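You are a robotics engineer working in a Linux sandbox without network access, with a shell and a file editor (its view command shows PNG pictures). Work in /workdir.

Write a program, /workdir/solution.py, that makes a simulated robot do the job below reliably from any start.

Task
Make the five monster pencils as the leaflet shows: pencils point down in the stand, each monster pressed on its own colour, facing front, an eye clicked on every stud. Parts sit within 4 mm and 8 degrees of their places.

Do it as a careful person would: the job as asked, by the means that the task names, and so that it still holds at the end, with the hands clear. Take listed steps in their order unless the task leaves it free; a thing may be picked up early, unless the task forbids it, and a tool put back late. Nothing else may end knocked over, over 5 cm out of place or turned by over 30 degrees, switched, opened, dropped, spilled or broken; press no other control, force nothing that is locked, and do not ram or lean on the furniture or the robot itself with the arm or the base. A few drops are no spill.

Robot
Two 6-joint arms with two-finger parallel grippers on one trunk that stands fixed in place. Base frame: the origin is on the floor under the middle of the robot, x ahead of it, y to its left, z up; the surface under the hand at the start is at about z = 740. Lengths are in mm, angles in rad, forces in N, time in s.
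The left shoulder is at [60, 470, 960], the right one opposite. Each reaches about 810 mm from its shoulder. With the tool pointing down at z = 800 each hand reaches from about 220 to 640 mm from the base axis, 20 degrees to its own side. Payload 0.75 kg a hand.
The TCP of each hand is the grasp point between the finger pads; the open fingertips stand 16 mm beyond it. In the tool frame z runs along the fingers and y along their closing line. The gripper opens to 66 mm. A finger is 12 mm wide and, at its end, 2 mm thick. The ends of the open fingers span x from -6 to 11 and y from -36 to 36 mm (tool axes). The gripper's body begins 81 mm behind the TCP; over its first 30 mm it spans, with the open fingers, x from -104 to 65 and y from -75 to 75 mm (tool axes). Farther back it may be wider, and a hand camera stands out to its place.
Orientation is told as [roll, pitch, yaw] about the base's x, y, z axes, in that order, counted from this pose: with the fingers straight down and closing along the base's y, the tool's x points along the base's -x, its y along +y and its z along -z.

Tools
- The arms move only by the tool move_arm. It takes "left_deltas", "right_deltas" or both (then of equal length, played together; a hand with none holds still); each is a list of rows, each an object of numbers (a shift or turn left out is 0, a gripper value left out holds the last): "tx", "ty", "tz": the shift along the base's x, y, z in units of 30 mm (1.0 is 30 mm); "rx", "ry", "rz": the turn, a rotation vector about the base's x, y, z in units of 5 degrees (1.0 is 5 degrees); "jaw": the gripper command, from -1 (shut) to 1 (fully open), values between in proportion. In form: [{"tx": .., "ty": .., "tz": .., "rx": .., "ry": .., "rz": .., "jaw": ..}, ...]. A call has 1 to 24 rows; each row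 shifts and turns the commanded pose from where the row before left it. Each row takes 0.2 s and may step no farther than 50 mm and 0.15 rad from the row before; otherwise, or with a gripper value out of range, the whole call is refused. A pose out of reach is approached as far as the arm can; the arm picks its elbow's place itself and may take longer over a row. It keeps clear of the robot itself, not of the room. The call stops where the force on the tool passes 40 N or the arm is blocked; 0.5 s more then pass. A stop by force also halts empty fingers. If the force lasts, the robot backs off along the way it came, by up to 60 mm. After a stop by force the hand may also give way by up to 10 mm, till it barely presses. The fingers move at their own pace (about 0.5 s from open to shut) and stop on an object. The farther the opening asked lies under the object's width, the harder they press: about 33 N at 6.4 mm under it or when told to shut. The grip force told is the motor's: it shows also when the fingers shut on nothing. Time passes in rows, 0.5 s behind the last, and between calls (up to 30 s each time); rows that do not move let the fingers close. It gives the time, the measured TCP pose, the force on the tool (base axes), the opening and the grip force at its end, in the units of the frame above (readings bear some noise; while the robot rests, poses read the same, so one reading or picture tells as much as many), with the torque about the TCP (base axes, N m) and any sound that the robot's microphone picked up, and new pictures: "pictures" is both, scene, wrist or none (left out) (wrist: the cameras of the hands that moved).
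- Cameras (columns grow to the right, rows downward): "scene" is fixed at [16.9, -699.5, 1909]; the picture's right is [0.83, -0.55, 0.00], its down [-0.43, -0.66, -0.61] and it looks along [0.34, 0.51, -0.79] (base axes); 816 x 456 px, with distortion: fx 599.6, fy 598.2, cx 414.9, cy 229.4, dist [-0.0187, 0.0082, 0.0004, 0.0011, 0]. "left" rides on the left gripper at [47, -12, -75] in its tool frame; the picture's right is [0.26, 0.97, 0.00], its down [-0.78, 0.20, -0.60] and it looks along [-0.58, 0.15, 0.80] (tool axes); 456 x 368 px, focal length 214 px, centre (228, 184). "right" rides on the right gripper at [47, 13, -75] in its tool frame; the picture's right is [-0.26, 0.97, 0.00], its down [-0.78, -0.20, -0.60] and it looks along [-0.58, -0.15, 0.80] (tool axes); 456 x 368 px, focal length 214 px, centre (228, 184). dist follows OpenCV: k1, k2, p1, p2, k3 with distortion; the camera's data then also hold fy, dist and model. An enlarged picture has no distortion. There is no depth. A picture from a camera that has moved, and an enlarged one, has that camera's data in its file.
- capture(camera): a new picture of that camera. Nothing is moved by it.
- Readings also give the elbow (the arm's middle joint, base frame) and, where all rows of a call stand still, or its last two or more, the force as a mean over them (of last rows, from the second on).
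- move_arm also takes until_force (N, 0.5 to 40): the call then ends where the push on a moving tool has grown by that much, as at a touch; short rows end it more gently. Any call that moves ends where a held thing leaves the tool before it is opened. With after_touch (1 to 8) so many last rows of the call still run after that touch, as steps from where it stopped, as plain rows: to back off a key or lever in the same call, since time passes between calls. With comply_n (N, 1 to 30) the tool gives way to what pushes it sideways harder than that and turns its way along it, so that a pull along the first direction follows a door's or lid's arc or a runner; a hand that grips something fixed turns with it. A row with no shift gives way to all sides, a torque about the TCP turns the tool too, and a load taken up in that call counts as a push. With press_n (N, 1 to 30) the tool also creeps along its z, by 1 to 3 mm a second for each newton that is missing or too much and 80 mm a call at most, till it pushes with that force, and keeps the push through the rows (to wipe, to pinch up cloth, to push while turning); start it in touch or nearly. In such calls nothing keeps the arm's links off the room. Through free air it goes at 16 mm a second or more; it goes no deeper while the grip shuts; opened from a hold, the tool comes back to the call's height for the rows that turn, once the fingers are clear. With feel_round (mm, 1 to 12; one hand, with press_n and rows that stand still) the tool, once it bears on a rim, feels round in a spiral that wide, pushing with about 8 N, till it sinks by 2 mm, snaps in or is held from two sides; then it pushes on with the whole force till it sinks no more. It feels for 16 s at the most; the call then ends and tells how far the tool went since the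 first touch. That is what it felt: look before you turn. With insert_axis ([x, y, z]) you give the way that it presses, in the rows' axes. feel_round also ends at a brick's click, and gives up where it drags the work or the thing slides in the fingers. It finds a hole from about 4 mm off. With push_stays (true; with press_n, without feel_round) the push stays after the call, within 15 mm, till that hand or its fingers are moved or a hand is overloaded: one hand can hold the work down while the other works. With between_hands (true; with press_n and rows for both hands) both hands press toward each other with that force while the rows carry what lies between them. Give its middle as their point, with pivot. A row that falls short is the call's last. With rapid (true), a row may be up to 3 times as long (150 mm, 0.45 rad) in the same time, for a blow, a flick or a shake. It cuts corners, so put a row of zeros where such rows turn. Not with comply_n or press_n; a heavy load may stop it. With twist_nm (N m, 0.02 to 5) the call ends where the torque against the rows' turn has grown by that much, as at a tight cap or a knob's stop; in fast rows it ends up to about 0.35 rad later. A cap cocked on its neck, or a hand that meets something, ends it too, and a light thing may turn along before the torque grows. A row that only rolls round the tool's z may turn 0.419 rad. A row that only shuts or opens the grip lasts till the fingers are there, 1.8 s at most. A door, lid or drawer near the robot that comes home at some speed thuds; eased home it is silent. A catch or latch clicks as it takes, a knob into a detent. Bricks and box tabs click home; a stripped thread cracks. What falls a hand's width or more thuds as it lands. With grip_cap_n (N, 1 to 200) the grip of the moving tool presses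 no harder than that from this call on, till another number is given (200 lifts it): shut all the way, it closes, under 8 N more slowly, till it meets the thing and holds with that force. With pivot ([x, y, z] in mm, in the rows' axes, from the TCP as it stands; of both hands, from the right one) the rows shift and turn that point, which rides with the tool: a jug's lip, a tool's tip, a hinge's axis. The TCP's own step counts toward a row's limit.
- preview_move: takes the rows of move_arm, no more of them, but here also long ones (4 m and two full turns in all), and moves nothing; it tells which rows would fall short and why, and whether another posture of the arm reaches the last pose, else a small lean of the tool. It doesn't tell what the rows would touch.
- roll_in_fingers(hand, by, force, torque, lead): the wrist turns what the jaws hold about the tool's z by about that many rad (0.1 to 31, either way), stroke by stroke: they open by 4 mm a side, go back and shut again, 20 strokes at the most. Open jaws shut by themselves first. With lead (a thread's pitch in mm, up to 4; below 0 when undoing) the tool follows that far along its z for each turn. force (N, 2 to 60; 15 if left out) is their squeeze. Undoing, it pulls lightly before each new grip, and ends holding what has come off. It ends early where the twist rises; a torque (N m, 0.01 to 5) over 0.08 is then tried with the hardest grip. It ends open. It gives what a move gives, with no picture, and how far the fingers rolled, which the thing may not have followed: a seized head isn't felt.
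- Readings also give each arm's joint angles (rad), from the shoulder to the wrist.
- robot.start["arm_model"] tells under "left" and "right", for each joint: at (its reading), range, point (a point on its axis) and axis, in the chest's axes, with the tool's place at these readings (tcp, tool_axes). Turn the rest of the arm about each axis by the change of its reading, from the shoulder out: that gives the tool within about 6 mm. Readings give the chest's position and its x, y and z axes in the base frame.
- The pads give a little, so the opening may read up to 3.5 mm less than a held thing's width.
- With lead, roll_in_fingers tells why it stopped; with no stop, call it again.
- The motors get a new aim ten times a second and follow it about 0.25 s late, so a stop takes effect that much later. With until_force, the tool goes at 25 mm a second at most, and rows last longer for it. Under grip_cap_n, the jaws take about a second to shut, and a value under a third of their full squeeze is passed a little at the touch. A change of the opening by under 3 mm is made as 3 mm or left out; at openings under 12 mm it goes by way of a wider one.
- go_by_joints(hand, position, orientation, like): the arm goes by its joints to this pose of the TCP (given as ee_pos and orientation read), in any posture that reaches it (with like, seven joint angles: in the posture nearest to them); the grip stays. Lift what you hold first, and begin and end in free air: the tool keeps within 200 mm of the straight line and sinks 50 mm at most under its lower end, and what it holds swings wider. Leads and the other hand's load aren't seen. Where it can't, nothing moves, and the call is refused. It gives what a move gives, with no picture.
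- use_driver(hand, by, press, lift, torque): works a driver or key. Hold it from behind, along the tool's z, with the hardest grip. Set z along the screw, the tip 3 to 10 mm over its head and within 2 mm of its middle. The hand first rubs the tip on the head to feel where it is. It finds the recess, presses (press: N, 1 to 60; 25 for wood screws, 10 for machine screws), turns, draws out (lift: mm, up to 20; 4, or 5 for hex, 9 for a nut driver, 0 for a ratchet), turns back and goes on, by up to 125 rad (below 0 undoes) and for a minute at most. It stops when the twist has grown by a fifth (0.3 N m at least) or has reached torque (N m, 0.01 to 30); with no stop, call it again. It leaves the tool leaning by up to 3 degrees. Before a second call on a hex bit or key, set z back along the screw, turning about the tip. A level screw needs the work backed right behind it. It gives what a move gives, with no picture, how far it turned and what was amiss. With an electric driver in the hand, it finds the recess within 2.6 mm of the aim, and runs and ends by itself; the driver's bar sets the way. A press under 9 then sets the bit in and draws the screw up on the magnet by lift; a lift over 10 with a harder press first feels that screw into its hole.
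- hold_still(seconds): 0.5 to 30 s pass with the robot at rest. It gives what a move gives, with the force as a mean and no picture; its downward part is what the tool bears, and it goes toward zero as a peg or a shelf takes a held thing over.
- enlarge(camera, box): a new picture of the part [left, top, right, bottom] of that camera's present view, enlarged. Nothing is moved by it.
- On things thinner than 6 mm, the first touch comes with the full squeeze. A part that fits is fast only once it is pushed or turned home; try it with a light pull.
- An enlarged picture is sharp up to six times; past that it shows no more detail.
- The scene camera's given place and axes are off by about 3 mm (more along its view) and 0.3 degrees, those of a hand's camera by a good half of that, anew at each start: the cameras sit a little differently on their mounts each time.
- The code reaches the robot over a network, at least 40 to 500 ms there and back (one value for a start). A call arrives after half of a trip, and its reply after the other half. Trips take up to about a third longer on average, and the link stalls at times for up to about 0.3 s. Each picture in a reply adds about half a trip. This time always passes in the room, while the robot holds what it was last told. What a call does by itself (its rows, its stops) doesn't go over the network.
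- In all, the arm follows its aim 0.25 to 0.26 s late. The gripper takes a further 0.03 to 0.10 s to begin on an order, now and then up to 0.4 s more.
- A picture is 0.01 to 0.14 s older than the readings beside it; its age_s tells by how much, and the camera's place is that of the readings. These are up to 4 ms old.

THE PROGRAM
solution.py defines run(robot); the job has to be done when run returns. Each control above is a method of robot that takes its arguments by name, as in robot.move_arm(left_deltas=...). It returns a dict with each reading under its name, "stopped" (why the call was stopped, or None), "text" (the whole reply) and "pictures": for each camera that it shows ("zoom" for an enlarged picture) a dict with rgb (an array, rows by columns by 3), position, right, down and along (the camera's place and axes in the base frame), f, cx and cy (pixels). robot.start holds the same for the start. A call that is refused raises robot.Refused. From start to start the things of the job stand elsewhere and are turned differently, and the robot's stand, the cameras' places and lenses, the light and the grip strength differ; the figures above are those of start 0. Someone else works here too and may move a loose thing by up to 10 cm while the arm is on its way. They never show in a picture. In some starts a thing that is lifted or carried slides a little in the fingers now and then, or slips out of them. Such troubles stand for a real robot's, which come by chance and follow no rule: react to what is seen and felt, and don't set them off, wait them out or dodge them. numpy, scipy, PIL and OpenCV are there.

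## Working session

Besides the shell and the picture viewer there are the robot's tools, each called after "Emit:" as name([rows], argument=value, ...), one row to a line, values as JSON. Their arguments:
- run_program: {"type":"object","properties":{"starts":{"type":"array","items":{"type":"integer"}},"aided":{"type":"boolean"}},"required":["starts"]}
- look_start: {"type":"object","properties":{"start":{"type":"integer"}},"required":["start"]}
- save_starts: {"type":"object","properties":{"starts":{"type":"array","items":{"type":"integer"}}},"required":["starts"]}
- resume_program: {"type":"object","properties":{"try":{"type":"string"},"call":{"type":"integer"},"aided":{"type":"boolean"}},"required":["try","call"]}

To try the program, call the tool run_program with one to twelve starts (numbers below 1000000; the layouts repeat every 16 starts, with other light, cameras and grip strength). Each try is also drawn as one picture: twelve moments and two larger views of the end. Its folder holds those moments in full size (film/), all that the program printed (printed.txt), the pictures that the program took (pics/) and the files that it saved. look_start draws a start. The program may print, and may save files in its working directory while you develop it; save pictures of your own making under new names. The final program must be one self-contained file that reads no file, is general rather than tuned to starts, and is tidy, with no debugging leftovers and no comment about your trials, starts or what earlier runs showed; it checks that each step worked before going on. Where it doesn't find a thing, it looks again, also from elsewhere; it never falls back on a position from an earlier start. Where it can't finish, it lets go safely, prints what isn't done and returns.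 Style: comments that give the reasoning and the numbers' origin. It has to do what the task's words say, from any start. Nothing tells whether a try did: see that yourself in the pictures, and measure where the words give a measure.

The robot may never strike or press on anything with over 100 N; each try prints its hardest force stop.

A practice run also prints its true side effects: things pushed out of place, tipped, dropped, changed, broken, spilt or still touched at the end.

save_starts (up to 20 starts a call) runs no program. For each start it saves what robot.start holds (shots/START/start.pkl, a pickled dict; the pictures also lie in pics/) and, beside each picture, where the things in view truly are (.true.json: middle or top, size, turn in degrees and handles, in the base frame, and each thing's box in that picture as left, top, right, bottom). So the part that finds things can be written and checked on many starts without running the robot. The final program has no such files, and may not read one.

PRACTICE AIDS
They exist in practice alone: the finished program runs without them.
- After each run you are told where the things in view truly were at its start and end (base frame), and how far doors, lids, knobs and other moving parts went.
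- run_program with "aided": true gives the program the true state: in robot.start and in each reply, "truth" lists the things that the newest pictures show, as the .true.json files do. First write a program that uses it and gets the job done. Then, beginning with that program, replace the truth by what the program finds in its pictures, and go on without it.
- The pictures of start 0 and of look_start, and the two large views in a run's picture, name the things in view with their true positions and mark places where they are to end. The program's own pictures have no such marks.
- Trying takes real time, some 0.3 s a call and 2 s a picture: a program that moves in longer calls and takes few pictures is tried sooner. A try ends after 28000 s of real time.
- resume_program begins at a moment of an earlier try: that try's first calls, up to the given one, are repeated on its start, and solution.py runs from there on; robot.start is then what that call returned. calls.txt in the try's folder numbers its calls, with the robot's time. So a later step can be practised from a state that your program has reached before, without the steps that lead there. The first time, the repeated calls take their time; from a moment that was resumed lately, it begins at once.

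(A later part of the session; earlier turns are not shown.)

```bash
cd /workdir && cat src/c_cal.py src/d_see.py src/e_find.py
```

```text
# ---------------------------------------------------------------- calibration

# The hands lie some degrees from where they are read, because each joint's zero is off. The
# offsets, and each camera's seat on its hand, follow from marks that many pictures share.
# One sigma for each: six joints (the wrist's are the worst), the seat's shift and its turn.
DOUBTS = np.r_[np.radians([1, 1, 1, 2.5, 2.5, 2.5]), [2.5] * 3, np.radians([0.2] * 3)]


def landmarks(view):
    """SIFT marks of a picture, as rays in the camera's axes; the dark fingers are left out."""
    grey = cv2.resize(cv2.cvtColor(view.rgb, cv2.COLOR_RGB2GRAY), None, fx=2, fy=2, interpolation=cv2.INTER_CUBIC)
    smooth = cv2.medianBlur(grey, 9)
    bright = (cv2.erode(smooth, np.ones((7, 7))) > 0.35 * np.percentile(smooth, 75)).astype(np.uint8)
    marks, words = cv2.SIFT_create(1500, contrastThreshold=0.02).detectAndCompute(grey, bright)
    if len(marks) < 2:
        return np.zeros((0, 3)), np.zeros((0, 128), np.float32)
    pixels = (np.array([m.pt for m in marks]) + 0.25) / 2
    return view.rays(pixels) @ view.axes, np.sqrt(words / (words.sum(1, keepdims=True) + 1e-6))


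def shared_marks(views):
    """For each sighting of a mark that three pictures or more show: its picture, mark and ray."""
    rays, words = zip(*map(landmarks, views))
    first = np.cumsum([0] + [len(r) for r in rays])
    links = []
    for i, j in itertools.combinations(range(len(views)), 2):
        if min(len(rays[i]), len(rays[j])) < 12:
            continue
        likeness = words[i] @ words[j].T
        best, second = -np.partition(-likeness, 1, axis=1)[:, :2].T
        a = np.flatnonzero(1 - best < 0.62 * (1 - second))      # Lowe's ratio of 0.79, squared
        b = likeness[a].argmax(1)
        plane = unit(np.cross(views[j].place - views[i].place, rays[i][a] @ views[i].axes.T))
        near = np.abs((plane * (rays[j][b] @ views[j].axes.T)).sum(1)) < 0.17
        a, b = a[near], b[near]
        if len(a) < 12:
            continue
        flat = [r[:, :2] / r[:, 2:] for r in (rays[i][a], rays[j][b])]
        fits = cv2.findEssentialMat(*flat, np.eye(3), cv2.RANSAC, 0.999, 0.8 / views[i].f)[1]
        if fits is not None and fits.sum() >= 12:
            links.append(np.c_[first[i] + a, first[j] + b][fits[:, 0] > 0])
    if not links:
        raise Trouble('the pictures share no marks')
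    links = np.concatenate(links)
    graph = coo_matrix((np.ones(len(links)), links.T), (first[-1],) * 2)
    mark = connected_components(graph, directed=False)[1]
    picture = np.repeat(np.arange(len(views)), np.diff(first))
    sightings = np.bincount(mark)
    pictures = np.bincount(np.unique(np.c_[mark, picture], axis=0)[:, 0])
    keep = ((pictures >= 3) & (sightings <= 1.3 * pictures))[mark]
    return picture[keep], np.unique(mark[keep], return_inverse=True)[1], np.concatenate(rays)[keep]


def crossing(places, rays, weights=1., group=None):
    """The point nearest to all rays; with `group`, one point for each group of them."""
    across = (np.eye(3) - rays[:, :, None] * rays[:, None]) * np.reshape(weights, (-1, 1, 1))
    terms = np.concatenate([across, across @ places[:, :, None]], 2).reshape(len(rays), 12)
    index = np.zeros(len(rays), int) if group is None else group
    sums = np.stack([np.bincount(index, column) for column in terms.T], 1).reshape(-1, 3, 4)
    points = np.linalg.solve(sums[..., :3] + 1e-12 * np.eye(3), sums[..., 3:])[..., 0]
    return points[0] if group is None else points


def calibrate(rig, shots):
    """Fit joint offsets and camera seats to (arm, reading, picture) shots. Gives the marks that fit well."""
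    picture, mark, seen = shared_marks([arm.view(shot, reading) for arm, reading, shot in shots])

    def seat(arm, x):
        x = x.reshape(2, 12)[rig.arms.index(arm)] * DOUBTS
        return x[:6], (arm.told_mount[0] + x[6:9], rotation(x[9:]) @ arm.told_mount[1])

    def cameras(x):
        places, axes = [], []
        for arm, reading, _ in shots:
            offset, mount = seat(arm, x)
            _, _, p, R = arm.chain(reading + offset)
            places.append(p + R @ mount[0])
            axes.append(R @ mount[1])
        return np.array(places), np.array(axes)

    def misses(x, weights):
        """How far, in pixels, each ray passes its mark; how far away that is; and the marks."""
        places, axes = (a[picture] for a in cameras(x))
        rays = (axes @ seen[..., None])[..., 0]
        marks = crossing(places, rays, weights, mark)
        to_mark = marks[mark] - places
        return 214 * (unit(to_mark) - rays), norm(to_mark, axis=1), marks

    x, weights = np.zeros(24), np.ones(len(mark))
    for scale in np.r_[np.geomspace(12, 0.5, 12), [0.5] * 6]:     # wrong matches fade out gradually
        miss, far, marks = misses(x, weights)
        trust = 1 / (1 + (norm(miss, axis=1) / scale) ** 2) ** 2 + 1e-6
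        weights = trust * (400 / np.maximum(far, 100)) ** 2
        miss = misses(x, weights)[0]
        root = np.sqrt(trust)[:, None] / (2 * scale)
        J = np.stack([((misses(x + step, weights)[0] - miss) * root).ravel() for step in 1e-3 * np.eye(24)], 1) / 1e-3
        x -= np.linalg.solve(J.T @ J + np.eye(24), J.T @ (miss * root).ravel() + x)
    doubt = np.sqrt(np.diag(np.linalg.inv(J.T @ J + np.eye(24)))).reshape(2, 12) * DOUBTS
    log('calibrated', len(mark), (trust > .25).mean(), np.median(norm(miss, axis=1)), np.bincount(picture, trust > .25).astype(int))  #dev
    for arm, d in zip(rig.arms, doubt): o, m = seat(arm, x); log(' ', arm.name, np.degrees(o) * 10, m[0], np.degrees(turn_between(arm.told_mount[1], m[1])) * 10, 'doubt', np.degrees(d[:6]) * 10, d[6:9])  #dev
    if (trust > 0.25).sum() < 500 or doubt[:, :6].max() > np.radians(0.4):
        raise Trouble('the pictures do not settle where the hands are')
    for arm in rig.arms:
        arm.offset, arm.mount = seat(arm, x)
    return marks[np.bincount(mark, trust > 0.25) >= 4]


# ---------------------------------------------------------------- what pictures show

# The leaflet's order, from the robot's left, with each colour's hue, the hue's spread (degrees)
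# and its least saturation. Orange needs much, as wood has its hue; blue some, as the wall has.
COLOURS = {'green': (95, 40, 0.3), 'purple': (280, 30, 0.25), 'orange': (24, 9, 0.6),
           'blue': (220, 18, 0.38), 'red': (358, 13, 0.4)}


def ramp(x, zero, one):
    return np.clip((x - zero) / (one - zero), 0, 1)


class Sheet:
    """Pictures resampled on a square grid of points, `step` apart along two unit directions."""

    def __init__(self, centre, directions, half, step):
        self.centre, self.directions, self.step = centre, np.array(directions), step
        self.at = self.offsets(*np.broadcast_to(half, 2))
        self.grid = centre + self.at @ self.directions

    def offsets(self, across, along=None):
        ticks = [np.arange(-n, n + 1) * self.step for n in (int(across / self.step), int((along or across) / self.step))]
        return np.stack(np.meshgrid(*ticks), -1)

    def show(self, rgb):
        self.rgb = rgb.astype(np.float32)
        self.hue, self.saturation, self.value = np.moveaxis(cv2.cvtColor(self.rgb, cv2.COLOR_RGB2HSV), -1, 0)
        self.grey = self.rgb.mean(2)

    def blur(self, image, sigma):
        return cv2.GaussianBlur(image.astype(np.float32), (0, 0), sigma / self.step)

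    def hued(self, colour):
        hue, spread, _ = COLOURS[colour]
        return ramp(np.abs((self.hue - hue + 180) % 360 - 180), 1.5 * spread, spread) * (self.value > 12)

    def tint(self, colour):
        least = COLOURS[colour][2]
        return self.hued(colour) * ramp(self.saturation, least - 0.08, least + 0.08)

    def mean(self, image, where):
        """The mean of an image over a mask (made from `offsets`), laid round each grid point."""
        return cv2.filter2D(image.astype(np.float32), -1, where / where.sum(), borderType=cv2.BORDER_REPLICATE)

    def ring(self, image, inner, outer, squash=1.):
        r = norm(self.offsets(outer) / [1, squash], axis=2)
        return self.mean(image, (r >= inner) & (r <= outer))

    def all_round(self, radius, squash=1.):
        """The darkest of eight spots on a circle round each point."""
        at = self.offsets(1.5 * radius) / [1, squash]
        return np.min([self.mean(self.grey, norm(at - radius * way, axis=2) < 0.33 * radius)
                       for way in turn(2, np.arange(8) * np.pi / 4)[:, :2, 0]], 0)

    def dark_spot(self, radius, around, squash=1.):
        """How much darker a disc round each point is than all on a circle `around` it, as a share."""
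        return 1 - (self.ring(self.grey, 0, radius, squash) + 3) / (self.all_round(around, squash) + 3)

    def rim(self, shade, mask, sigma, faint):
        """Round each point: the share of a mask's outline across which the shade falls outward.

        A fall of `faint` for each mm counts half, and no stronger one counts more than whole.
        """
        slope, inward = (np.array(np.gradient(self.blur(image, sigma), self.step)) for image in (shade, mask))
        slope, inward = slope / (norm(slope, axis=0) + faint), inward / norm(inward, axis=0).sum()
        return sum(cv2.filter2D(a, -1, b) for a, b in zip(slope, inward))

    def best(self, score):
        """The grid point with the highest score, and that score."""
        i = np.unravel_index(np.argmax(score), score.shape)
        return self.grid[i], score[i]


class Mosaic(Sheet):
    """The median of some views on a plane, level unless told; sharp for what lies in that plane."""

    def __init__(self, views, centre, half, step, directions=np.eye(3)[:2]):
        super().__init__(centre, directions, half, step)
        self.layers, self.usable = [], []
        for view in views:      # a view flatter than 25 degrees is mostly hidden by other things
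            steep = np.abs(unit(self.grid - view.place) @ np.cross(*directions)) > 0.42
            self.usable.append(steep & (view.sample(self.grid, view.open) > 0))
            self.layers.append(np.where(self.usable[-1][..., None], view.sample(self.grid), np.uint8(255)))
        count, ranked = np.sum(self.usable, 0), np.sort(self.layers, axis=0)
        self.show(np.mean([np.take_along_axis(ranked, k[None, ..., None], 0)[0]
                           for k in (np.maximum(count - 1, 0) // 2, count // 2)], 0))
        self.seen = count >= min(2, len(views) // 3 + 1)

    def agreement(self):
        """How well the views' fine detail coincides."""
        detail = []
        for layer, usable in zip(self.layers, self.usable):
            shade = np.log(layer + np.float32(20))
            inner = cv2.erode(usable.astype(np.uint8), np.ones((int(20 / self.step),) * 2))
            detail.append((shade - self.blur(shade, 4)) * inner[..., None])
        return (np.sum(detail, 0) ** 2).sum() - np.square(detail).sum()


def cylinder(radius, low, high, axes=np.eye(3)):
    """Points round both rims of a cylinder along the z of `axes`."""
    rim = radius * turn(2, np.arange(24) * np.pi / 12)[:, :, 0]
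    return np.r_[rim + low * UP, rim + high * UP] @ axes.T


class Patch(Sheet):
    """One view round a point, upright and square to the line of sight."""

    def __init__(self, view, centre, half, step=0.2):
        self.sight = unit(centre - view.place)
        right = unit(np.cross(self.sight, UP))
        super().__init__(centre, [right, np.cross(right, self.sight)], half, step)
        self.view, self.open = view, view.sample(self.grid, view.open) > 0
        self.show(view.sample(self.grid))

    def outline(self, size, *bodies):
        """A mask, `size` to each side, of how convex bodies (as points round the origin) show here."""
        mask = np.zeros(self.offsets(size).shape[:2], np.uint8)
        for body in bodies:
            nearer = 1 / (1 + body @ self.sight / norm(self.centre - self.view.place))
            corners = (nearer[:, None] * body @ self.directions.T / self.step + len(mask) // 2) * 16
            cv2.fillConvexPoly(mask, cv2.convexHull(corners.round().astype(np.int32)), 1, shift=4)
        return mask

    def contrast(self, feature, mask, rim):
        """Round each point: the feature just within the mask's edge, less that just outside it."""
        depth = [cv2.distanceTransform(m, cv2.DIST_L2, 5) * self.step for m in (mask, 1 - mask)]
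        inside, outside = (self.mean(feature, (d > 0) & (d < rim)) for d in depth)
        return inside - outside

    def seen_from(self, score, offset):
        """A score for a thing at this offset from a point, as a score for that point."""
        nearer = 1 / (1 + offset @ self.sight / norm(self.centre - self.view.place))
        shift = nearer * self.directions @ offset / self.step
        return cv2.warpAffine(score, np.c_[np.eye(2), -shift], score.shape[::-1])

    def peak(self, score, reach):
        """The middle of the score's highest peak within reach of the centre, as a sighting."""
        score = np.where(norm(self.at, axis=2) <= reach, score, 0)
        top, height = self.best(score)
        weight = np.maximum(score - 0.85 * height, 0) * (norm(self.grid - top, axis=2) < 2) + 1e-12
        self.found = np.tensordot(weight / weight.sum(), self.grid), height  #dev
        return Sighting(self.view.place, np.tensordot(weight / weight.sum(), self.grid), height)


class Sighting(NamedTuple):
    """A line of sight from a camera through a point, and how plain the thing there was."""
    camera: np.ndarray
    point: np.ndarray
    score: float

    def nearest(self, point):
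        ray = unit(self.point - self.camera)
        return self.camera + ray * (ray @ (point - self.camera))

    def at_height(self, z):
        return self.camera + (self.point - self.camera) * (z - self.camera[2]) / (self.point[2] - self.camera[2])


def meeting(sightings, guess=None):
    """Where lines of sight meet, and by how much they miss; a guess settles what they leave open."""
    places = np.array([s.camera for s in sightings])
    rays = unit(np.array([s.point for s in sightings]) - places)
    if guess is None:
        point = crossing(places, rays)
    else:
        point = crossing(np.r_[places, [guess] * 3], np.r_[rays, np.eye(3)], [1.] * len(rays) + [1e-3] * 3)
    return point, norm(np.cross(point - places, rays), axis=1).max()


# ---------------------------------------------------------------- finding things from above

# Sizes, measured in the pictures. Heights are over the mat, which lies 9 over the table's 740.
MAT = 749.
PENCIL_LENGTH, PENCIL_HEIGHT = 175., 18.
STAND_HEIGHT, STAND_HALF, HOLE_PITCH, HOLE_DEPTH = 56., np.array([35., 170.]), 66., 50.
WOOD = np.array([0.3, 0., -0.3])        # bare wood's red, green and blue, less its grey, as shares
PEG_HEIGHT = 43.                        # of the middle of a monster on its peg
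EYE_HEIGHT, PUPIL = 9.7, np.array([-9.2, 0., 5.1])      # the ball's middle; the pupil from there


def find_holes(top):
    """The stand's five holes, left to right, and its plainness, in a mosaic of its top.

    That is an oblong of wood, lighter than the mat and the table, with the holes along its middle.
    """
    shade = np.log(top.rgb[..., 0] + 20)
    wood = ramp(top.rgb[..., 0] / (top.rgb[..., 2] + 1), 1.05, 1.15) * top.seen
    found = []
    for angle in np.radians(np.arange(-45, 45.1, 0.5)):
        oblong = ramp((np.abs(top.offsets(184) @ turn(2, angle)[:2, :2]) - STAND_HALF).max(2), 1, -1)
        middle, score = top.best(top.rim(shade, oblong, 2, 0.01) * top.mean(wood, oblong))
        found.append((middle + np.outer(np.arange(2, -3, -1) * HOLE_PITCH, turn(2, angle)[:, 1]), score))
    return max(found, key=lambda f: f[1])


def find_monster(mosaic, colour):
    """Middle and plainness of a round blob of the colour; cloths and the leaflet are too wide."""
    tint = mosaic.tint(colour) * mosaic.seen
    return mosaic.best(mosaic.ring(tint, 0, 20) - mosaic.ring(tint, 34, 46))


def find_line(sheet, colour, angles):
    """Rough middle, direction and plainness of a pencil in a sheet's plane, at one of these degrees."""
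    paint = sheet.hued(colour) * np.maximum(sheet.saturation - COLOURS[colour][2] / 2, 0) * sheet.seen
    at, found = sheet.offsets(80), []
    for angle in np.radians(angles):    # a strip 7 wide, not more: the rack's rails have 14
        along, across = np.abs(np.moveaxis(at @ turn(2, angle)[:2, :2], -1, 0))
        sides = (across > 5.5) & (across < 8.5)
        strip = sheet.mean(paint, (along < 76) & (across < 3)) - 1.3 * sheet.mean(paint, (along < 76) & sides)
        found.append((*sheet.best(strip), angle))
    middle, score, angle = max(found, key=lambda f: f[1])
    way, side = turn(2, angle)[:2, :2].T @ sheet.directions
    if score < 0.02:
        return middle, way, 0.
    paint = paint * np.maximum(paint - sheet.ring(paint, 7, 12), 0)
    for _ in range(3):      # the line through the painted points near it
        along, across = (sheet.grid - middle) @ way, (sheet.grid - middle) @ side
        near = (np.abs(along) < 80) & (np.abs(across) < 7)
        slope, shift = np.polyfit(along[near], across[near], 1, w=np.sqrt(paint[near] + 1e-9))
        middle, way, side = middle + shift * side, unit(way + slope * side), unit(side - slope * way)
    return middle, way, score


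def find_pencil(sheet, colour):
    """Middle, direction from point to end, and plainness of a lying pencil."""
    middle, way, score = find_line(sheet, colour, np.arange(0, 180, 2.))
    if not score:
        return middle, way, score
    # Of its ends, one is blunt and one a cone of bare wood, 18 long: try that either way round.
    along, across = (sheet.grid - middle) @ way, np.abs((sheet.grid - middle) @ np.cross(UP, way))
    near = (across < 5) & (np.abs(np.abs(along) - 86) < 24) & sheet.seen
    slices, which = np.unique(2 * np.round(along[near] / 2), return_inverse=True)
    chroma = sheet.rgb[near] / (sheet.grey[near, None] + 10)
    chroma = np.stack([np.bincount(which, c - chroma.mean(1)) for c in chroma.T], 1) / np.bincount(which)[:, None]
    fits = []
    for shift, sign in itertools.product(np.arange(-20, 20.1, 0.5), (1, -1)):
        from_point = sign * (slices - shift) + PENCIL_LENGTH / 2
        rest = chroma - np.outer(np.interp(from_point, [3, 17, 21], [0, 0.5, 0]), WOOD)
        model = np.c_[np.ones(len(slices)), np.interp(from_point, [17, 21, 172, 177], [0, 1, 1, 0])]
        fits.append((((model @ np.linalg.lstsq(model, rest, rcond=None)[0] - rest) ** 2).sum(), shift, sign))
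    _, shift, sign = min(fits)
    log('   pencil', colour, round(score, 2), min(f[0] for f in fits if f[2] != sign) / min(fits)[0])  #dev
    return middle + shift * way, sign * way, score


def find_pupils(mosaic, allowed, count):
    """So many black dots on a light, unpainted ground, with their plainness, the plainest first."""
    ground = (ramp(mosaic.ring(mosaic.saturation, 6, 16), 0.25, 0.15) * (mosaic.ring(mosaic.seen, 0, 8) > 0.99)
              * ramp(mosaic.all_round(7) / np.median(mosaic.grey), 0.5, 0.7))
    score = mosaic.dark_spot(2.2, 7) * ground * allowed
    found = []
    for _ in range(count):
        found.append(mosaic.best(score))
        score[norm(mosaic.grid - found[-1][0], axis=2) < 16] = 0
    return found


def find_leaflet(marks):
    """The leaflet as a solid: the plane that holds most marks over the table, with a wide rim."""
    marks = marks[(marks[:, 2] > MAT + 40) & (norm(marks[:, :2], axis=1) < 1000)]
    trios = marks[np.random.default_rng(0).integers(len(marks), size=(300, 3))]
    normals = unit(np.cross(trios[:, 1] - trios[:, 0], trios[:, 2] - trios[:, 0]) + 1e-9)
    on_plane = np.abs(marks @ normals.T - (normals * trios[:, 0]).sum(1)) < 4
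    marks = marks[on_plane[:, on_plane.sum(0).argmax()]]
    normal = np.linalg.svd(marks - marks.mean(0), full_matrices=False)[2][2]
    across = unit(np.cross(UP, normal))
    axes = np.stack([normal, across, np.cross(normal, across)], 1)
    low, high = np.percentile(marks @ axes, [1, 99], axis=0)
    return solid(axes @ (low + high) / 2 - 40 * axes[:, 2], (high - low) / 2 + [0, 50, 70], 0, axes)
```

```bash
cd /workdir && cat src/f_close.py src/i_survey.py; cat dev/off.py dev/sv.py build.py
```

```text
# ---------------------------------------------------------------- finding things in close-ups

# A monster's own axes: x from its face to its back, z up, the origin 27 over its socket's mouth.
# An eye's are alike, with the origin in the middle of the ball.
SOCKET, FLANGE, STUD_APART = -27., 22., 11.5
EYE_RADIUS = 9.5
TWO_EYED = 'purple', 'orange', 'red'
DARK_MOUTHED = 'green', 'orange'


def studs_of(colour):
    """Middles of the flanges' tops, in the monster's axes."""
    return np.array([[0, y, FLANGE] for y in ((STUD_APART, -STUD_APART) if colour in TWO_EYED else (0,))])


def pale(patch):
    """White plastic or yarn: hardly coloured, and not much darker than the brightest round it."""
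    bright = np.percentile(patch.grey, 97)
    return ramp(patch.blur(patch.saturation, 0.2), 0.42, 0.22) * ramp(patch.grey, 0.2 * bright, 0.4 * bright)


def ball_score(patch):
    """An eye's ball: white, ribbed where mat and wall are smooth, and with a round edge."""
    shade = np.log(patch.grey + 20)
    filled = cv2.morphologyEx(shade, cv2.MORPH_CLOSE, np.ones((5, 5)))      # without the ribs' grooves
    undyed = ramp(patch.blur(patch.saturation, 0.3), 0.4, 0.2)
    ribs = patch.blur(filled - patch.blur(shade, 0.1), 0.3) * undyed
    ribs = np.clip(ribs / (np.percentile(ribs, 100 - 8 * min(1, 2000 / patch.step ** 2 / ribs.size)) + 1e-3), 0, 1)
    white = ramp(filled - np.percentile(filled, 97), -0.7, -0.2) * undyed
    from_middle = norm(patch.offsets(13), axis=2)
    disc = (from_middle < EYE_RADIUS + 0.3).astype(np.uint8)
    ribbed = patch.contrast(ribs, disc, 2.2) + patch.mean(ribs, disc) - patch.ring(ribs, 11, 14)
    return (patch.rim(filled, from_middle < EYE_RADIUS, 0.3, 0.03) + ribbed / 2) * patch.mean(white, disc) ** 2


def stud_score(patch, colour):
    """The middle of a stud's flange, 12 across under a pin 5 high, by its white against the yarn."""
    yarn, stud = patch.tint(colour), patch.outline(11, cylinder(6, -2.3, 0), cylinder(2.2, 0, 5))
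    return patch.contrast(pale(patch) * (1 - yarn) - yarn, stud, 2) / 2


def sight_ball(view, guess, reach):
    patch = Patch(view, guess, reach + 14)
    return patch.peak(ball_score(patch), reach)


def sight_stud(view, colour, guess, reach):
    patch = Patch(view, guess, reach + 14)
    return patch.peak(stud_score(patch, colour), reach)


def sight_crown(view, monster, guess, reach, turns=np.radians(np.arange(-12, 13, 4))):
    """The middle between a monster's studs, by these or by the eyes on them; and which turn fits."""
    patch, studs = Patch(view, guess, reach + 30), studs_of(monster.colour) * [1, 1, 0]
    scores = [ball_score(patch) if k in monster.eyes else stud_score(patch, monster.colour) for k in range(len(studs))]
    studs[list(monster.eyes), 2] = EYE_HEIGHT
    found = [(patch.peak(np.mean([patch.seen_from(score, turn(2, angle) @ monster.axes @ stud)
                                  for score, stud in zip(scores, studs)], 0), reach), angle)
             for angle in (turns if len(studs) > 1 else [0.])]
    return max(found, key=lambda f: f[0].score)


def sight_pupil(view, guess, reach):
    """A pupil: a black bead, 6 across, with no black round it."""
    patch = Patch(view, guess, reach + 6)
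    bright = np.percentile(patch.grey, 90)
    disc = (norm(patch.offsets(5), axis=2) < 3).astype(np.uint8)
    return patch.peak(patch.contrast(ramp(patch.grey, 0.42 * bright, 0.25 * bright) * patch.open, disc, 1.5), reach)


def sight_top(view, colour, guess, reach):
    """A standing pencil's blunt end: the lead, 2 across, in bare wood, with the painted shaft under it."""
    patch = Patch(view, guess, reach + 12)
    squash = abs(patch.sight[2])
    end, paint = patch.outline(12, cylinder(3.8, 0, 0)), patch.hued(colour) * ramp(patch.saturation, 0.1, 0.3)
    shaft = patch.mean(paint, patch.outline(12, cylinder(2.8, -14, 0)) > end)       # sunlight may bleach it
    wood = np.interp(patch.ring(patch.saturation, 1.5, 2.8, squash), [0.04, 0.12, 0.55, 0.68], [0, 1, 1, 0])
    return patch.peak(patch.dark_spot(1, 2.2, squash) * wood * (0.6 + 0.4 * shaft) * 1.5, reach)


def sight_shaft(view, colour, guess, reach):
    """The middle of a standing pencil, 7.5 thick, at the height of the guess."""
    patch = Patch(view, guess, reach + 10)
    across, along = np.abs(np.moveaxis(patch.offsets(8), -1, 0))
    paint = patch.tint(colour)
    score = patch.mean(paint, (across < 3.7) & (along < 6)) - patch.mean(paint, (across > 3.7) & (across < 6) & (along < 6))
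    return patch.peak(score * (np.abs(patch.at[..., 1]) < 0.1), reach)


def face_turn(view, colour, place, axes, turns):
    """Of these turns about its own z, the one that puts a monster's mouth where it shows; its plainness."""
    patch = Patch(view, place, 34)
    yarn = np.median(patch.value[(patch.tint(colour) > 0.5) | (norm(patch.at, axis=2) < 3)])
    if colour in DARK_MOUTHED:
        thread = ramp(patch.value, 0.55 * yarn, 0.3 * yarn) * ramp(patch.saturation, 0.75, 0.5)
    else:
        thread = ramp(patch.saturation, 0.42, 0.22) * ramp(patch.value, 0.6 * yarn, 0.9 * yarn)
    thread, body = patch.blur(thread, 0.5), patch.blur(patch.hued(colour), 1)
    depth, bulge = (16.5, 0.004) if colour in TWO_EYED else (18.5, 0.02)
    y, z = np.meshgrid(np.arange(-13.5, 14), np.arange(-6.5, 7))
    mouth = (np.abs(y) < 8.5) & (np.abs(z) < 3)
    found = [(0., 0.)]
    for angle, height in itertools.product(turns, np.arange(-15, -5.)):
        turned = axes @ turn(2, angle)
        if turned[:, 0] @ patch.sight > 0.55:
            sight = place + np.stack([bulge * y * y - depth, y, z + height], -1) @ turned.T - view.place
            on_patch = view.place + sight * ((place - view.place) @ patch.sight / (sight @ patch.sight))[..., None]
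            at = ((on_patch - place) @ patch.directions.T / patch.step + len(thread) // 2).astype(np.float32)
            seen, around = (cv2.remap(image, at, None, cv2.INTER_LINEAR) for image in (thread, body))
            found.append(((seen[mouth].mean() - 2 * seen[~mouth].mean()) * around[~mouth].mean(), angle))
    scores, angles = np.array(found).T
    weight = np.maximum(scores - 0.8 * scores.max(), 0) * (np.abs(angles - angles[scores.argmax()]) < 0.3) + 1e-12
    return weight @ angles / weight.sum(), scores.max()


# ---------------------------------------------------------------- the survey

# Poses of the right hand (x, y, z, azimuth, tilt, roll); the left's are their mirror image, 100
# farther left, as the mat is. The first set looks down on the whole table. The second looks out
# from widely different postures, which the calibration needs.
OVERHEAD = [(x, y, 980, azimuth, -18, 0) for x, y, azimuth in (
    (350, -400, 10), (350, -270, 10), (410, -205, -20), (350, -10, -20), (350, -75, 10), (290, -140, 40), (410, -205, 40))]
OUTWARD = [(370, -170, 930, 20, -10, 0), (330, -300, 1050, 35, 30, 0), (500, -300, 940, 55, 45, 0),
           (500, -80, 1000, 5, 45, 0), (420, 30, 920, -10, 55, 0), (370, -170, 910, 10, 65, 0),
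           (450, -150, 1000, 20, 45, 70), (470, -170, 990, 20, 45, -70), (520, 70, 960, 35, 50, 0)]
TABLE = np.array([470., 65., 0.]), (250, 535)       # middle and half sizes of what the arms reach


def sweep(rig, poses):
    """Pictures with both hands, as (arm, reading, picture); from higher where things are in the way.

    Each further attempt looks from other places.
    """
    shift, shots = 35 * np.array([np.sin(3 * rig.failures), np.sin(4 * rig.failures), 0]), []
    for arm in rig.arms:
        rig.other(arm).park()
        for x, y, z, azimuth, tilt, roll in poses:
            places = shift + [x, y * arm.side + 50 * (1 - arm.side), z] + np.outer([0, 30, 60, 90], UP)
            q = arm.joints(places, tool(azimuth * arm.side, tilt, roll * arm.side))
            q = q[arm.clearance(q, arm.obstacles()) > 25]
            if len(q):
                arm.travel(q[0], hold=1, jaw=OPEN)
                picture = arm.picture()
                shots.append((arm, arm.reading, picture))
    return shots


def views_of(shots):
    return [arm.view(picture, reading) for arm, reading, picture in shots]


def white_balance(arm, views):
    """The gains that make the mat grey. Under the hand it is the bluer half; wood is the other."""
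    mat = Mosaic(views, np.array([440., 100 - 200 * arm.side, MAT]), (120, 200), 8)
    pixels = mat.rgb[mat.seen & (mat.value < 250)] + 1
    blue = pixels[:, 2] / pixels[:, 0]
    return 1 / np.median((pixels / pixels.mean(1, keepdims=True))[blue > np.median(blue)], 0)


def over_table(world, views, height, step):
    return Mosaic(views, TABLE[0] + (world.level + height) * UP, TABLE[1], step)


def locate_stand(world, views):
    """Find the stand; what stands in it goes along."""
    holes, score = find_holes(over_table(world, views, STAND_HEIGHT, 2))
    log('  stand', holes[2], score)  #dev
    if score < 0.4:
        raise Trouble('the stand is not to be seen')
    for part in *world.pencils.values(), *world.monsters.values():
        if part.placed:
            part.move(part.place + holes[list(COLOURS).index(part.colour)] - world.hole(part.colour), part.axes)
    world.holes = holes


def locate_loose(world, views):
    """Find the parts on the table: in their rack, on their pegs or on the mat.

    One that was placed but not yet seen in its place may have fallen, so it is looked for too.
    """
    sheets = [over_table(world, views, height, 2) for height in (PENCIL_HEIGHT, 4)]
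    for pencil in (p for p in world.pencils.values() if not p.checked):
        place, way, score = max((find_pencil(sheet, pencil.colour) for sheet in sheets), key=lambda f: f[2])
        log('  found', pencil, place, way * 10, score)  #dev
        if score > 0.12:
            pencil.move(place, lying(way))
            pencil.placed = False
        elif not pencil.placed:
            raise Trouble('the %s is not to be seen' % pencil)
    sheet = over_table(world, views, PEG_HEIGHT + 5, 3)
    for monster in (m for m in world.monsters.values() if not m.checked):
        place, score = find_monster(sheet, monster.colour)
        log('  found', monster, place, score)  #dev
        if score > 0.4:
            peg = world.pegs.setdefault(monster.colour, place - 5 * UP)
            monster.move(np.r_[place[:2], peg[2] if norm(place - peg) < 15 else world.level - SOCKET], monster.axes)
            monster.placed = monster.known = False
        elif not monster.placed:
            raise Trouble('the %s is not to be seen' % monster)
    world.eyes = [eye for eye in world.eyes if eye.placed]
    sheet = over_table(world, views, EYE_HEIGHT + PUPIL[2], 1)
    allowed = 1. * (distance(sheet.grid, world.solids()[1:]) > 6)
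    for blank in world.blanks:
        allowed[norm(sheet.grid - blank, axis=2) < 20] *= 0.6
    pupils = find_pupils(sheet, allowed, sum(len(studs_of(colour)) for colour in COLOURS) - len(world.eyes))
    world.eyes += [Part('eye', 'white', place - PUPIL) for place, score in pupils if score > 0.12]
    log('  eyes', [(p[:2].round().tolist(), round(float(s), 2)) for p, s in pupils], find_pupils(sheet, allowed, len(pupils) + 1)[-1])  #dev


def first_survey(rig):
    """Calibrate, then find the stand, the fixtures and all parts."""
    world = rig.world = World()
    overhead = sweep(rig, OVERHEAD)
    shots = overhead + sweep(rig, OUTWARD)
    marks = calibrate(rig, shots)
    for arm in rig.arms:
        arm.balance = arm.balance * white_balance(arm, views_of(shot for shot in overhead if shot[0] is arm))
    views = views_of(shots)
    pickle.dump([v.__dict__ for v in views], open('over.pkl', 'wb'))  #dev
    # The calibration leaves all heights off by a few mm alike: by as much as makes the pencils sharpest.
    rack, rises = over_table(world, views, PENCIL_HEIGHT, 2), np.arange(-8, 8.1, 0.5)
    middle = np.median([find_pencil(rack, colour)[0] for colour in COLOURS], 0)
    world.level += rises[np.argmax([Mosaic(views, middle + (rise + 0.7) * UP, 90, 1).agreement() for rise in rises])]
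    locate_stand(world, views)
    world.fixtures.append(find_leaflet(marks))
    locate_loose(world, views)
    for pencil in world.pencils.values():       # the rack's two rails
        world.fixtures += [solid(pencil.place + pencil.axes @ [11, 0, along], (8, 22, 7), 0, pencil.axes)
                           for along in (-42, 48)]
    world.fixtures += [solid(peg - 20 * UP, (0, 0, 20), 4) for peg in world.pegs.values()]
    world.surveyed = True
    log('level', world.level)  #dev


def survey_again(rig):
    views = views_of(sweep(rig, OVERHEAD))
    pickle.dump([v.__dict__ for v in views], open('over%d.pkl' % rig.calls, 'wb'))  #dev
    locate_stand(rig.world, views)
    locate_loose(rig.world, views)


"""offline: load a survey run and calibrate"""
import os,sys,pickle; os.environ['LOGF']='/dev/null'; exec(open('/workdir/solution.py').read()); OUT=sys.stdout
sys.path.insert(0,'/workdir/dev'); from u import grid
class FakeRobot:
    def __init__(s,n): s.start=pickle.load(open(f'/workdir/shots/{n%16}/start.pkl','rb'))
def survey_of(run):
    D=pickle.load(open(f'/workdir/runs/{run}/D.pkl','rb')); rig=Rig(FakeRobot(int(run.split('start')[1])),World()); shots=[]
    for name,reading,rgb,mount,lens,truth in D:
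        arm=rig.arms[name=='right']; arm.mount=arm.told_mount=mount; arm.lens=lens; arm.reading=reading
        v=arm.view(dict(rgb=rgb,f=lens[0],cx=lens[1][0],cy=lens[1][1])); v.truth=truth; shots.append((arm,reading,v))
    return rig,shots
def mk(d):
    v=View.__new__(View); v.__dict__.update(d); return v
def views_of(r): return [mk(d) for n,d in pickle.load(open(f'/tmp/{r}.pkl','rb'))]
def loadv(run):
    L=[]
    with open(f'/workdir/runs/{run}/views.pkl','rb') as f:
        while 1:
            try: L.append(mk(pickle.load(f)))
            except EOFError: break
    return L
def patch(v,c,half,n=120):
    z=unit(c-v.place); x=unit(np.cross(z,UP)); y=np.cross(z,x); g=np.linspace(-half,half,n)
    return v.sample(c+g[None,:,None]*x+g[:,None,None]*y)
def save(ims,n,f='/tmp/a.png'): cv2.imwrite(f,grid([np.ascontiguousarray(i[...,::-1]) if i.ndim==3 else i for i in ims],n))
def survey_views(run): return [mk({**d,'arm':n}) for n,d in pickle.load(open(f'/workdir/runs/{run}/survey.pkl','rb'))]
SHIFT={0:(0,0),8:(0,0),10:(0,0),12:(0,0),1:(-50,0),3:(-50,0),2:(-50,50),4:(-100,150),5:(0,50),6:(-50,100),14:(-50,100),7:(-100,0),9:(-100,0),11:(0,100),13:(0,100),15:(-100,100)}
TP=dict(purple=233,red=271,blue=309,green=347,orange=385); TM=dict(green=(530,-242,-81),orange=(530,-317,-93),purple=(615,-205,-90),red=(615,-280,-85),blue=(615,-355,-104))
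def surveyed(run):
    S,cal,marks,T=pickle.load(open(f'/workdir/runs/{run}/S.pkl','rb')); n=int(run.split('start')[1]); rig=Rig(FakeRobot(n),World())
    for a,(o,m) in zip(rig.arms,cal): a.offset,a.mount=o,m
    return rig,[(rig.arms[nm=='right'],r,p) for nm,r,p in S],marks,T,np.r_[SHIFT[n%16],0]
R22=['022_start%d'%n for n in (8,20,23,27,30,31,34,44)]
def top(m): return np.ascontiguousarray(np.clip(m,0,255).astype(np.uint8).swapaxes(0,1)[::-1,::-1])
def prep(r):
    rig,shots,marks,T,d=surveyed(r)
    for arm in rig.arms:
        V=[a.view(p,q) for a,q,p in shots if a is arm][:6]
        m=Mosaic(V,np.array([440.,100-200*arm.side,749]),(120,200),8); px=m.rgb[m.seen&(m.value<250)]; b=px[:,2]/px[:,0]; g=np.median((px/px.mean(1,keepdims=True))[b>np.median(b)],0); arm.balance=1/g
    return [a.view(p,q) for a,q,p in shots],marks,T,d
def old(n):
    V=loadv(f'021_start{n}'); S=survey_views(f'021_start{n}')
    for v in V+S: v.open=np.ones(v.rgb.shape[:2],np.uint8)
    m=Mosaic([S[k] for k in (12,13,14,15)],np.array([440.,-100,749]),(120,200),8); px=m.rgb[m.seen&(m.value<250)&(m.value>70)]; b=px[:,2]/px[:,0]; g=np.median((px/px.mean(1,keepdims=True))[b>np.median(b)],0)
    for v in V: v.rgb=np.minimum(v.rgb/g,255).astype(np.uint8)
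    return V
def mark(v,c,half,n,*pts):
    im=patch(v,c,half,n).copy(); z=unit(c-v.place); x=unit(np.cross(z,UP)); y=np.cross(z,x)
    for p,r in pts:
        d=p-v.place; d=d*((c-v.place)@z)/(d@z)+v.place-c; cv2.circle(im,(int(16*((d@x+half)/2/half*(n-1))),int(16*((d@y+half)/2/half*(n-1)))),int(16*r*n/2/half),(0,255,0),1,cv2.LINE_AA,4)
    return im
import base64
class Rb: start={}
def ck(r,n): return restore(Rb,base64.b64encode(open(f'/workdir/runs/{r}/ck_{n}.pkl','rb').read()))
import sys,pickle; sys.path.insert(0,'/workdir/dev')
from u import *
def load(run):
    L=[]
    with open(f'/workdir/runs/{run}/views.pkl','rb') as f:
        while 1:
            try: L.append(pickle.load(f))
            except EOFError: break
    return L
if __name__=='__main__':
    L=load(sys.argv[1]); n=int(sys.argv[2]); sc=float(sys.argv[3]); idx=eval('np.r_['+sys.argv[4]+']') if len(sys.argv)>4 else [v['n'] for v in L]
    ims=[]
    for v in L:
        if v['n'] in idx:
            im=cv2.resize(np.ascontiguousarray(v['rgb'][::-1,::-1,::-1]),None,fx=sc,fy=sc,interpolation=cv2.INTER_AREA); cv2.putText(im,f"{v['n']} c{v['call']} {v['tag']}",(3,14),0,.45,(0,255,255),1); ims.append(im)
    cv2.imwrite('/tmp/a.png',grid(ims,n))
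"""python3 build.py [final] [extra files...]: join src/[a-s]_*.py (+ extras) into solution.py"""
import sys,glob,re
final='final' in sys.argv; extra=[a for a in sys.argv[1:] if a.endswith('.py')]; ck=[a for a in sys.argv[1:] if ':' in a]
files=sorted(glob.glob('/workdir/src/[a-s]_*.py'))+['/workdir/src/'+e for e in extra]
out=[]
for f in files:
    for l in open(f):
        if l.rstrip().endswith('#dev'):
            if not final: out.append(l)
        elif l.lstrip().startswith('#final '):
            if final: out.append(l.replace('#final ',''))
        else: out.append(l)
s=''.join(out)
for c in ck:
    import base64,pickle
    r,n=c.split(':'); b=open(f'/workdir/runs/{r}/ck_{n}.pkl','rb').read(); s+='\nBLOB=%r\n'%base64.b64encode(b); print('resume',r,'call',pickle.loads(b)[0])
if final: s=re.sub(r'\n{4,}','\n\n\n',s).rstrip()+'\n'
open('/workdir/solution.py','w').write(s)
```

Emit:
run_program(starts=[64,68,75,71], aided=true)

```text
start 64: the program ran to its end; ended at 1767 s after 716 calls; force stops 1, the hardest at 40 N; side effects: none; picture: runs/031_start64/film.png
truly, at the start (base frame, mm): class pencil middle [507.0, 347.0, 767.0], turned -90.0 degrees; class pencil middle [507.0, 233.0, 767.0], turned -90.0 degrees; class pencil middle [507.0, 385.0, 767.0], turned -90.0 degrees; class pencil middle [507.0, 309.0, 767.0], turned -90.0 degrees; class pencil middle [507.0, 271.0, 767.0], turned -90.0 degrees; knitted monster middle [530.0, -242.0, 792.0], turned -81.0 degrees; snap-on eye middle [442.0, -101.0, 758.0], turned -98.0 degrees; knitted monster middle [615.0, -205.0, 792.0], turned -90.0 degrees; snap-on eye middle [432.0, -172.0, 758.0], turned -107.0 degrees; snap-on eye middle [432.0, -223.0, 758.0], turned -126.0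 degrees; knitted monster middle [530.0, -317.0, 792.0], turned -93.0 degrees; snap-on eye middle [432.0, -276.0, 758.0], turned -97.0 degrees; snap-on eye middle [377.0, -145.0, 758.0], turned -126.0 degrees; knitted monster middle [615.0, -355.0, 792.0], turned -104.0 degrees; snap-on eye middle [377.0, -199.0, 758.0], turned -50.0 degrees; knitted monster middle [615.0, -280.0, 792.0], turned -85.0 degrees
truly, at the end (base frame, mm): class pencil middle [527.0, 147.0, 842.0], turned -60.0 degrees; class pencil middle [524.0, 87.0, 842.0], turned 180.0 degrees; class pencil middle [527.0, 21.0, 842.0], turned -120.0 degrees; class pencil middle [525.0, -48.0, 842.0], turned -138.0 degrees; class pencil middle [521.0, -112.0, 842.0], turned -150.0 degrees; knitted monster middle [404.0, -19.0, 776.0], turned -174.0 degrees; snap-on eye middle [442.0, -101.0, 758.0], turned -98.0 degrees; knitted monster middle [615.0, -205.0, 792.0], turned -90.0 degrees; snap-on eye middle [432.0, -172.0, 758.0], turned -107.0 degrees; snap-on eye middle [432.0, -223.0, 758.0], turned -126.0 degrees; knitted monster middle [530.0, -317.0, 792.0], turned -94.0 degrees; snap-on eye middle [432.0, -276.0, 758.0], turned -97.0 degrees; snap-on eye middle [377.0, -145.0, 758.0], turned -126.0 degrees; knitted monster middle [615.0, -355.0, 792.0], turned -104.0 degrees; snap-on eye middle [377.0, -199.0, 758.0], turned -50.0 degrees; knitted monster middle [615.0, -280.0, 792.0], turned -85.0 degrees
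Trouble: the purple pencil does not go into its hole
Trouble: the left arm was stopped: stopped in row 10 (left hand): the force on the tool passed its limit at 40 N (the readings are from after the stop); the commanded pose is now the measured one
Trouble: the green monster is not as it should be
Trouble: the green monster is not as it should be
Trouble: the green monster is not as it should be
Trouble: the green monster is not as it should be

start 68: the program ran to its end; ended at 5084 s after 2088 calls; force stops 0; side effects: mp eye is still touched; picture: runs/031_start68/film.png
truly, at the start (base frame, mm): class pencil middle [407.0, 497.0, 767.0], turned -90.0 degrees; class pencil middle [407.0, 383.0, 767.0], turned -90.0 degrees; class pencil middle [407.0, 535.0, 767.0], turned -90.0 degrees; class pencil middle [407.0, 459.0, 767.0], turned -90.0 degrees; class pencil middle [407.0, 421.0, 767.0], turned -90.0 degrees; knitted monster middle [430.0, -92.0, 792.0], turned -81.0 degrees; snap-on eye middle [332.0, 30.0, 758.0], turned -65.0 degrees; knitted monster middle [515.0, -55.0, 792.0], turned -90.0 degrees; snap-on eye middle [332.0, -22.0, 758.0], turned -107.0 degrees; snap-on eye middle [336.0, -62.0, 758.0], turned -25.0 degrees; knitted monster middle [430.0, -167.0, 792.0], turned -93.0 degrees; snap-on eye middle [348.0, -141.0, 758.0], turned 70.0 degrees; snap-on eye middle [277.0, 5.0, 758.0], turned -126.0 degrees; knitted monster middle [515.0, -205.0, 792.0], turned -104.0 degrees; snap-on eye middle [277.0, -49.0, 758.0], turned -50.0 degrees; knitted monster middle [515.0, -130.0, 792.0], turned -85.0 degrees
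truly, at the end (base frame, mm): class pencil middle [410.0, 285.0, 842.0], turned -86.0 degrees; class pencil middle [414.0, 223.0, 842.0], turned -86.0 degrees; class pencil middle [417.0, 159.0, 842.0], turned -176.0 degrees; class pencil middle [353.0, -95.0, 760.0], turned 47.0 degrees; class pencil middle [429.0, 22.0, 842.0], turned -86.0 degrees; knitted monster middle [416.0, 283.0, 929.0], turned -95.0 degrees; snap-on eye middle [421.0, 236.0, 960.0], turned -86.0 degrees; knitted monster middle [421.0, 225.0, 929.0], turned -83.0 degrees; snap-on eye middle [418.0, 282.0, 960.0], turned -89.0 degrees; snap-on eye middle [418.0, 158.0, 961.0], turned -89.0 degrees; knitted monster middle [419.0, 166.0, 929.0], turned -95.0 degrees; snap-on eye middle [259.0, -22.0, 774.0], turned 46.0 degrees; snap-on eye middle [423.0, 215.0, 961.0], turned -90.0 degrees; knitted monster middle [285.0, -42.0, 770.0], turned 48.0 degrees; snap-on eye middle [269.0, 20.0, 757.0], turned -102.0 degrees; knitted monster middle [436.0, 19.0, 929.0], turned -93.0 degrees
Trouble: the orange monster does not go onto its pencil
Trouble: the orange monster is not as it should be
Trouble: the orange monster is not on its pencil
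Trouble: the thing at [420.  30. 939.] is not as expected
Trouble: the eye does not click onto the green monster
Trouble: no clear way for the left arm
Trouble: the eye does not click onto the orange monster
Trouble: the eye is not where it was
Trouble: the thing at [418. 100. 938.] is not as expected
Trouble: the eye is not where it was
Trouble: the thing at [421.  72. 961.] is not as expected
While finishing: the left arm cannot reach its goal

start 75: the program ran to its end; ended at 1450 s after 554 calls; force stops 0; side effects: none; picture: runs/031_start75/film.png
truly, at the start (base frame, mm): class pencil middle [507.0, 447.0, 767.0], turned -90.0 degrees; class pencil middle [507.0, 333.0, 767.0], turned -90.0 degrees; class pencil middle [507.0, 485.0, 767.0], turned -90.0 degrees; class pencil middle [507.0, 409.0, 767.0], turned -90.0 degrees; class pencil middle [507.0, 371.0, 767.0], turned -90.0 degrees; knitted monster middle [530.0, -142.0, 792.0], turned -81.0 degrees; snap-on eye middle [432.0, -20.0, 758.0], turned -65.0 degrees; knitted monster middle [615.0, -105.0, 792.0], turned -90.0 degrees; snap-on eye middle [432.0, -71.0, 758.0], turned -107.0 degrees; snap-on eye middle [432.0, -123.0, 758.0], turned -126.0 degrees; knitted monster middle [530.0, -217.0, 792.0], turned -93.0 degrees; snap-on eye middle [422.0, -188.0, 758.0], turned 51.0 degrees; snap-on eye middle [377.0, -45.0, 758.0], turned -126.0 degrees; knitted monster middle [615.0, -255.0, 792.0], turned -104.0 degrees; snap-on eye middle [361.0, -98.0, 758.0], turned 159.0 degrees; knitted monster middle [615.0, -180.0, 792.0], turned -85.0 degrees
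truly, at the end (base frame, mm): class pencil middle [524.0, 252.0, 842.0], turned -120.0 degrees; class pencil middle [528.0, 186.0, 842.0], turned -89.0 degrees; class pencil middle [528.0, 119.0, 842.0], turned -90.0 degrees; class pencil middle [522.0, 55.0, 842.0], turned -90.0 degrees; class pencil middle [524.0, -10.0, 842.0], turned -99.0 degrees; knitted monster middle [359.0, 82.0, 776.0], turned -28.0 degrees; snap-on eye middle [432.0, -20.0, 758.0], turned -65.0 degrees; knitted monster middle [615.0, -104.0, 792.0], turned -90.0 degrees; snap-on eye middle [432.0, -71.0, 758.0], turned -107.0 degrees; snap-on eye middle [432.0, -123.0, 758.0], turned -126.0 degrees; knitted monster middle [530.0, -217.0, 792.0], turned -93.0 degrees; snap-on eye middle [422.0, -187.0, 758.0], turned 51.0 degrees; snap-on eye middle [377.0, -45.0, 758.0], turned -126.0 degrees; knitted monster middle [615.0, -255.0, 792.0], turned -104.0 degrees; snap-on eye middle [361.0, -98.0, 758.0], turned 159.0 degrees; knitted monster middle [615.0, -180.0, 792.0], turned -85.0 degrees
Trouble: the green monster is not as it should be
Trouble: the green monster is not as it should be
Trouble: the green monster is not as it should be
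Trouble: the green monster is not as it should be

start 71: the program ran to its end; ended at 1968 s after 917 calls; force stops 2, the hardest at 48 N; side effects: none; picture: runs/031_start71/film.png
truly, at the start (base frame, mm): class pencil middle [407.0, 347.0, 767.0], turned -90.0 degrees; class pencil middle [407.0, 233.0, 767.0], turned -90.0 degrees; class pencil middle [407.0, 385.0, 767.0], turned -90.0 degrees; class pencil middle [407.0, 309.0, 767.0], turned -90.0 degrees; class pencil middle [407.0, 271.0, 767.0], turned -90.0 degrees; knitted monster middle [430.0, -242.0, 792.0], turned -81.0 degrees; snap-on eye middle [332.0, -108.0, 758.0], turned 106.0 degrees; knitted monster middle [515.0, -205.0, 792.0], turned -90.0 degrees; snap-on eye middle [332.0, -172.0, 758.0], turned -107.0 degrees; snap-on eye middle [332.0, -223.0, 758.0], turned -126.0 degrees; knitted monster middle [430.0, -317.0, 792.0], turned -93.0 degrees; snap-on eye middle [336.0, -296.0, 758.0], turned -109.0 degrees; snap-on eye middle [277.0, -145.0, 758.0], turned -126.0 degrees; knitted monster middle [515.0, -355.0, 792.0], turned -104.0 degrees; snap-on eye middle [277.0, -199.0, 758.0], turned -50.0 degrees; knitted monster middle [515.0, -280.0, 792.0], turned -85.0 degrees
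truly, at the end (base frame, mm): class pencil middle [328.0, 136.0, 760.0], turned -47.0 degrees; class pencil middle [423.0, -110.0, 842.0], turned -109.0 degrees; knitted monster middle [270.0, 72.0, 769.0], turned -47.0 degrees; snap-on eye middle [263.0, 151.0, 758.0], turned -36.0 degrees; knitted monster middle [422.0, 91.0, 929.0], turned -91.0 degrees; snap-on eye middle [331.0, -172.0, 758.0], turned -107.0 degrees; snap-on eye middle [331.0, -223.0, 758.0], turned -126.0 degrees; knitted monster middle [429.0, 16.0, 929.0], turned -90.0 degrees; snap-on eye middle [335.0, -296.0, 758.0], turned -109.0 degrees; snap-on eye middle [277.0, -145.0, 758.0], turned -126.0 degrees; knitted monster middle [434.0, -51.0, 929.0], turned -87.0 degrees; snap-on eye middle [277.0, -199.0, 758.0], turned -50.0 degrees; snap-on eye middle [276.0, -250.0, 758.0], turned -111.0 degrees; snap-on eye middle [276.0, -302.0, 758.0], turned -95.0 degrees; red jumper middle [433.0, -649.0, 767.0], its own corners (two of the hem, then the upper outer ends) [[442.0, -556.0, 745.0], [485.0, -761.0, 742.0], [422.0, -670.0, 741.0], [410.0, -657.0, 741.0]], the middle of its top edge [505.0, -674.0, 742.0], 15% lying open
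Trouble: the eye does not click onto the green monster
Trouble: the left arm was stopped: stopped in row 24 (left hand): the force on the tool passed its limit at 44 N (the readings are from after the stop); the commanded pose is now the measured one
Trouble: the left arm was stopped: stopped in row 11 (left hand): the force on the tool passed its limit at 48 N (the readings are from after the stop); the commanded pose is now the measured one
Trouble: the eye is not where it was
```

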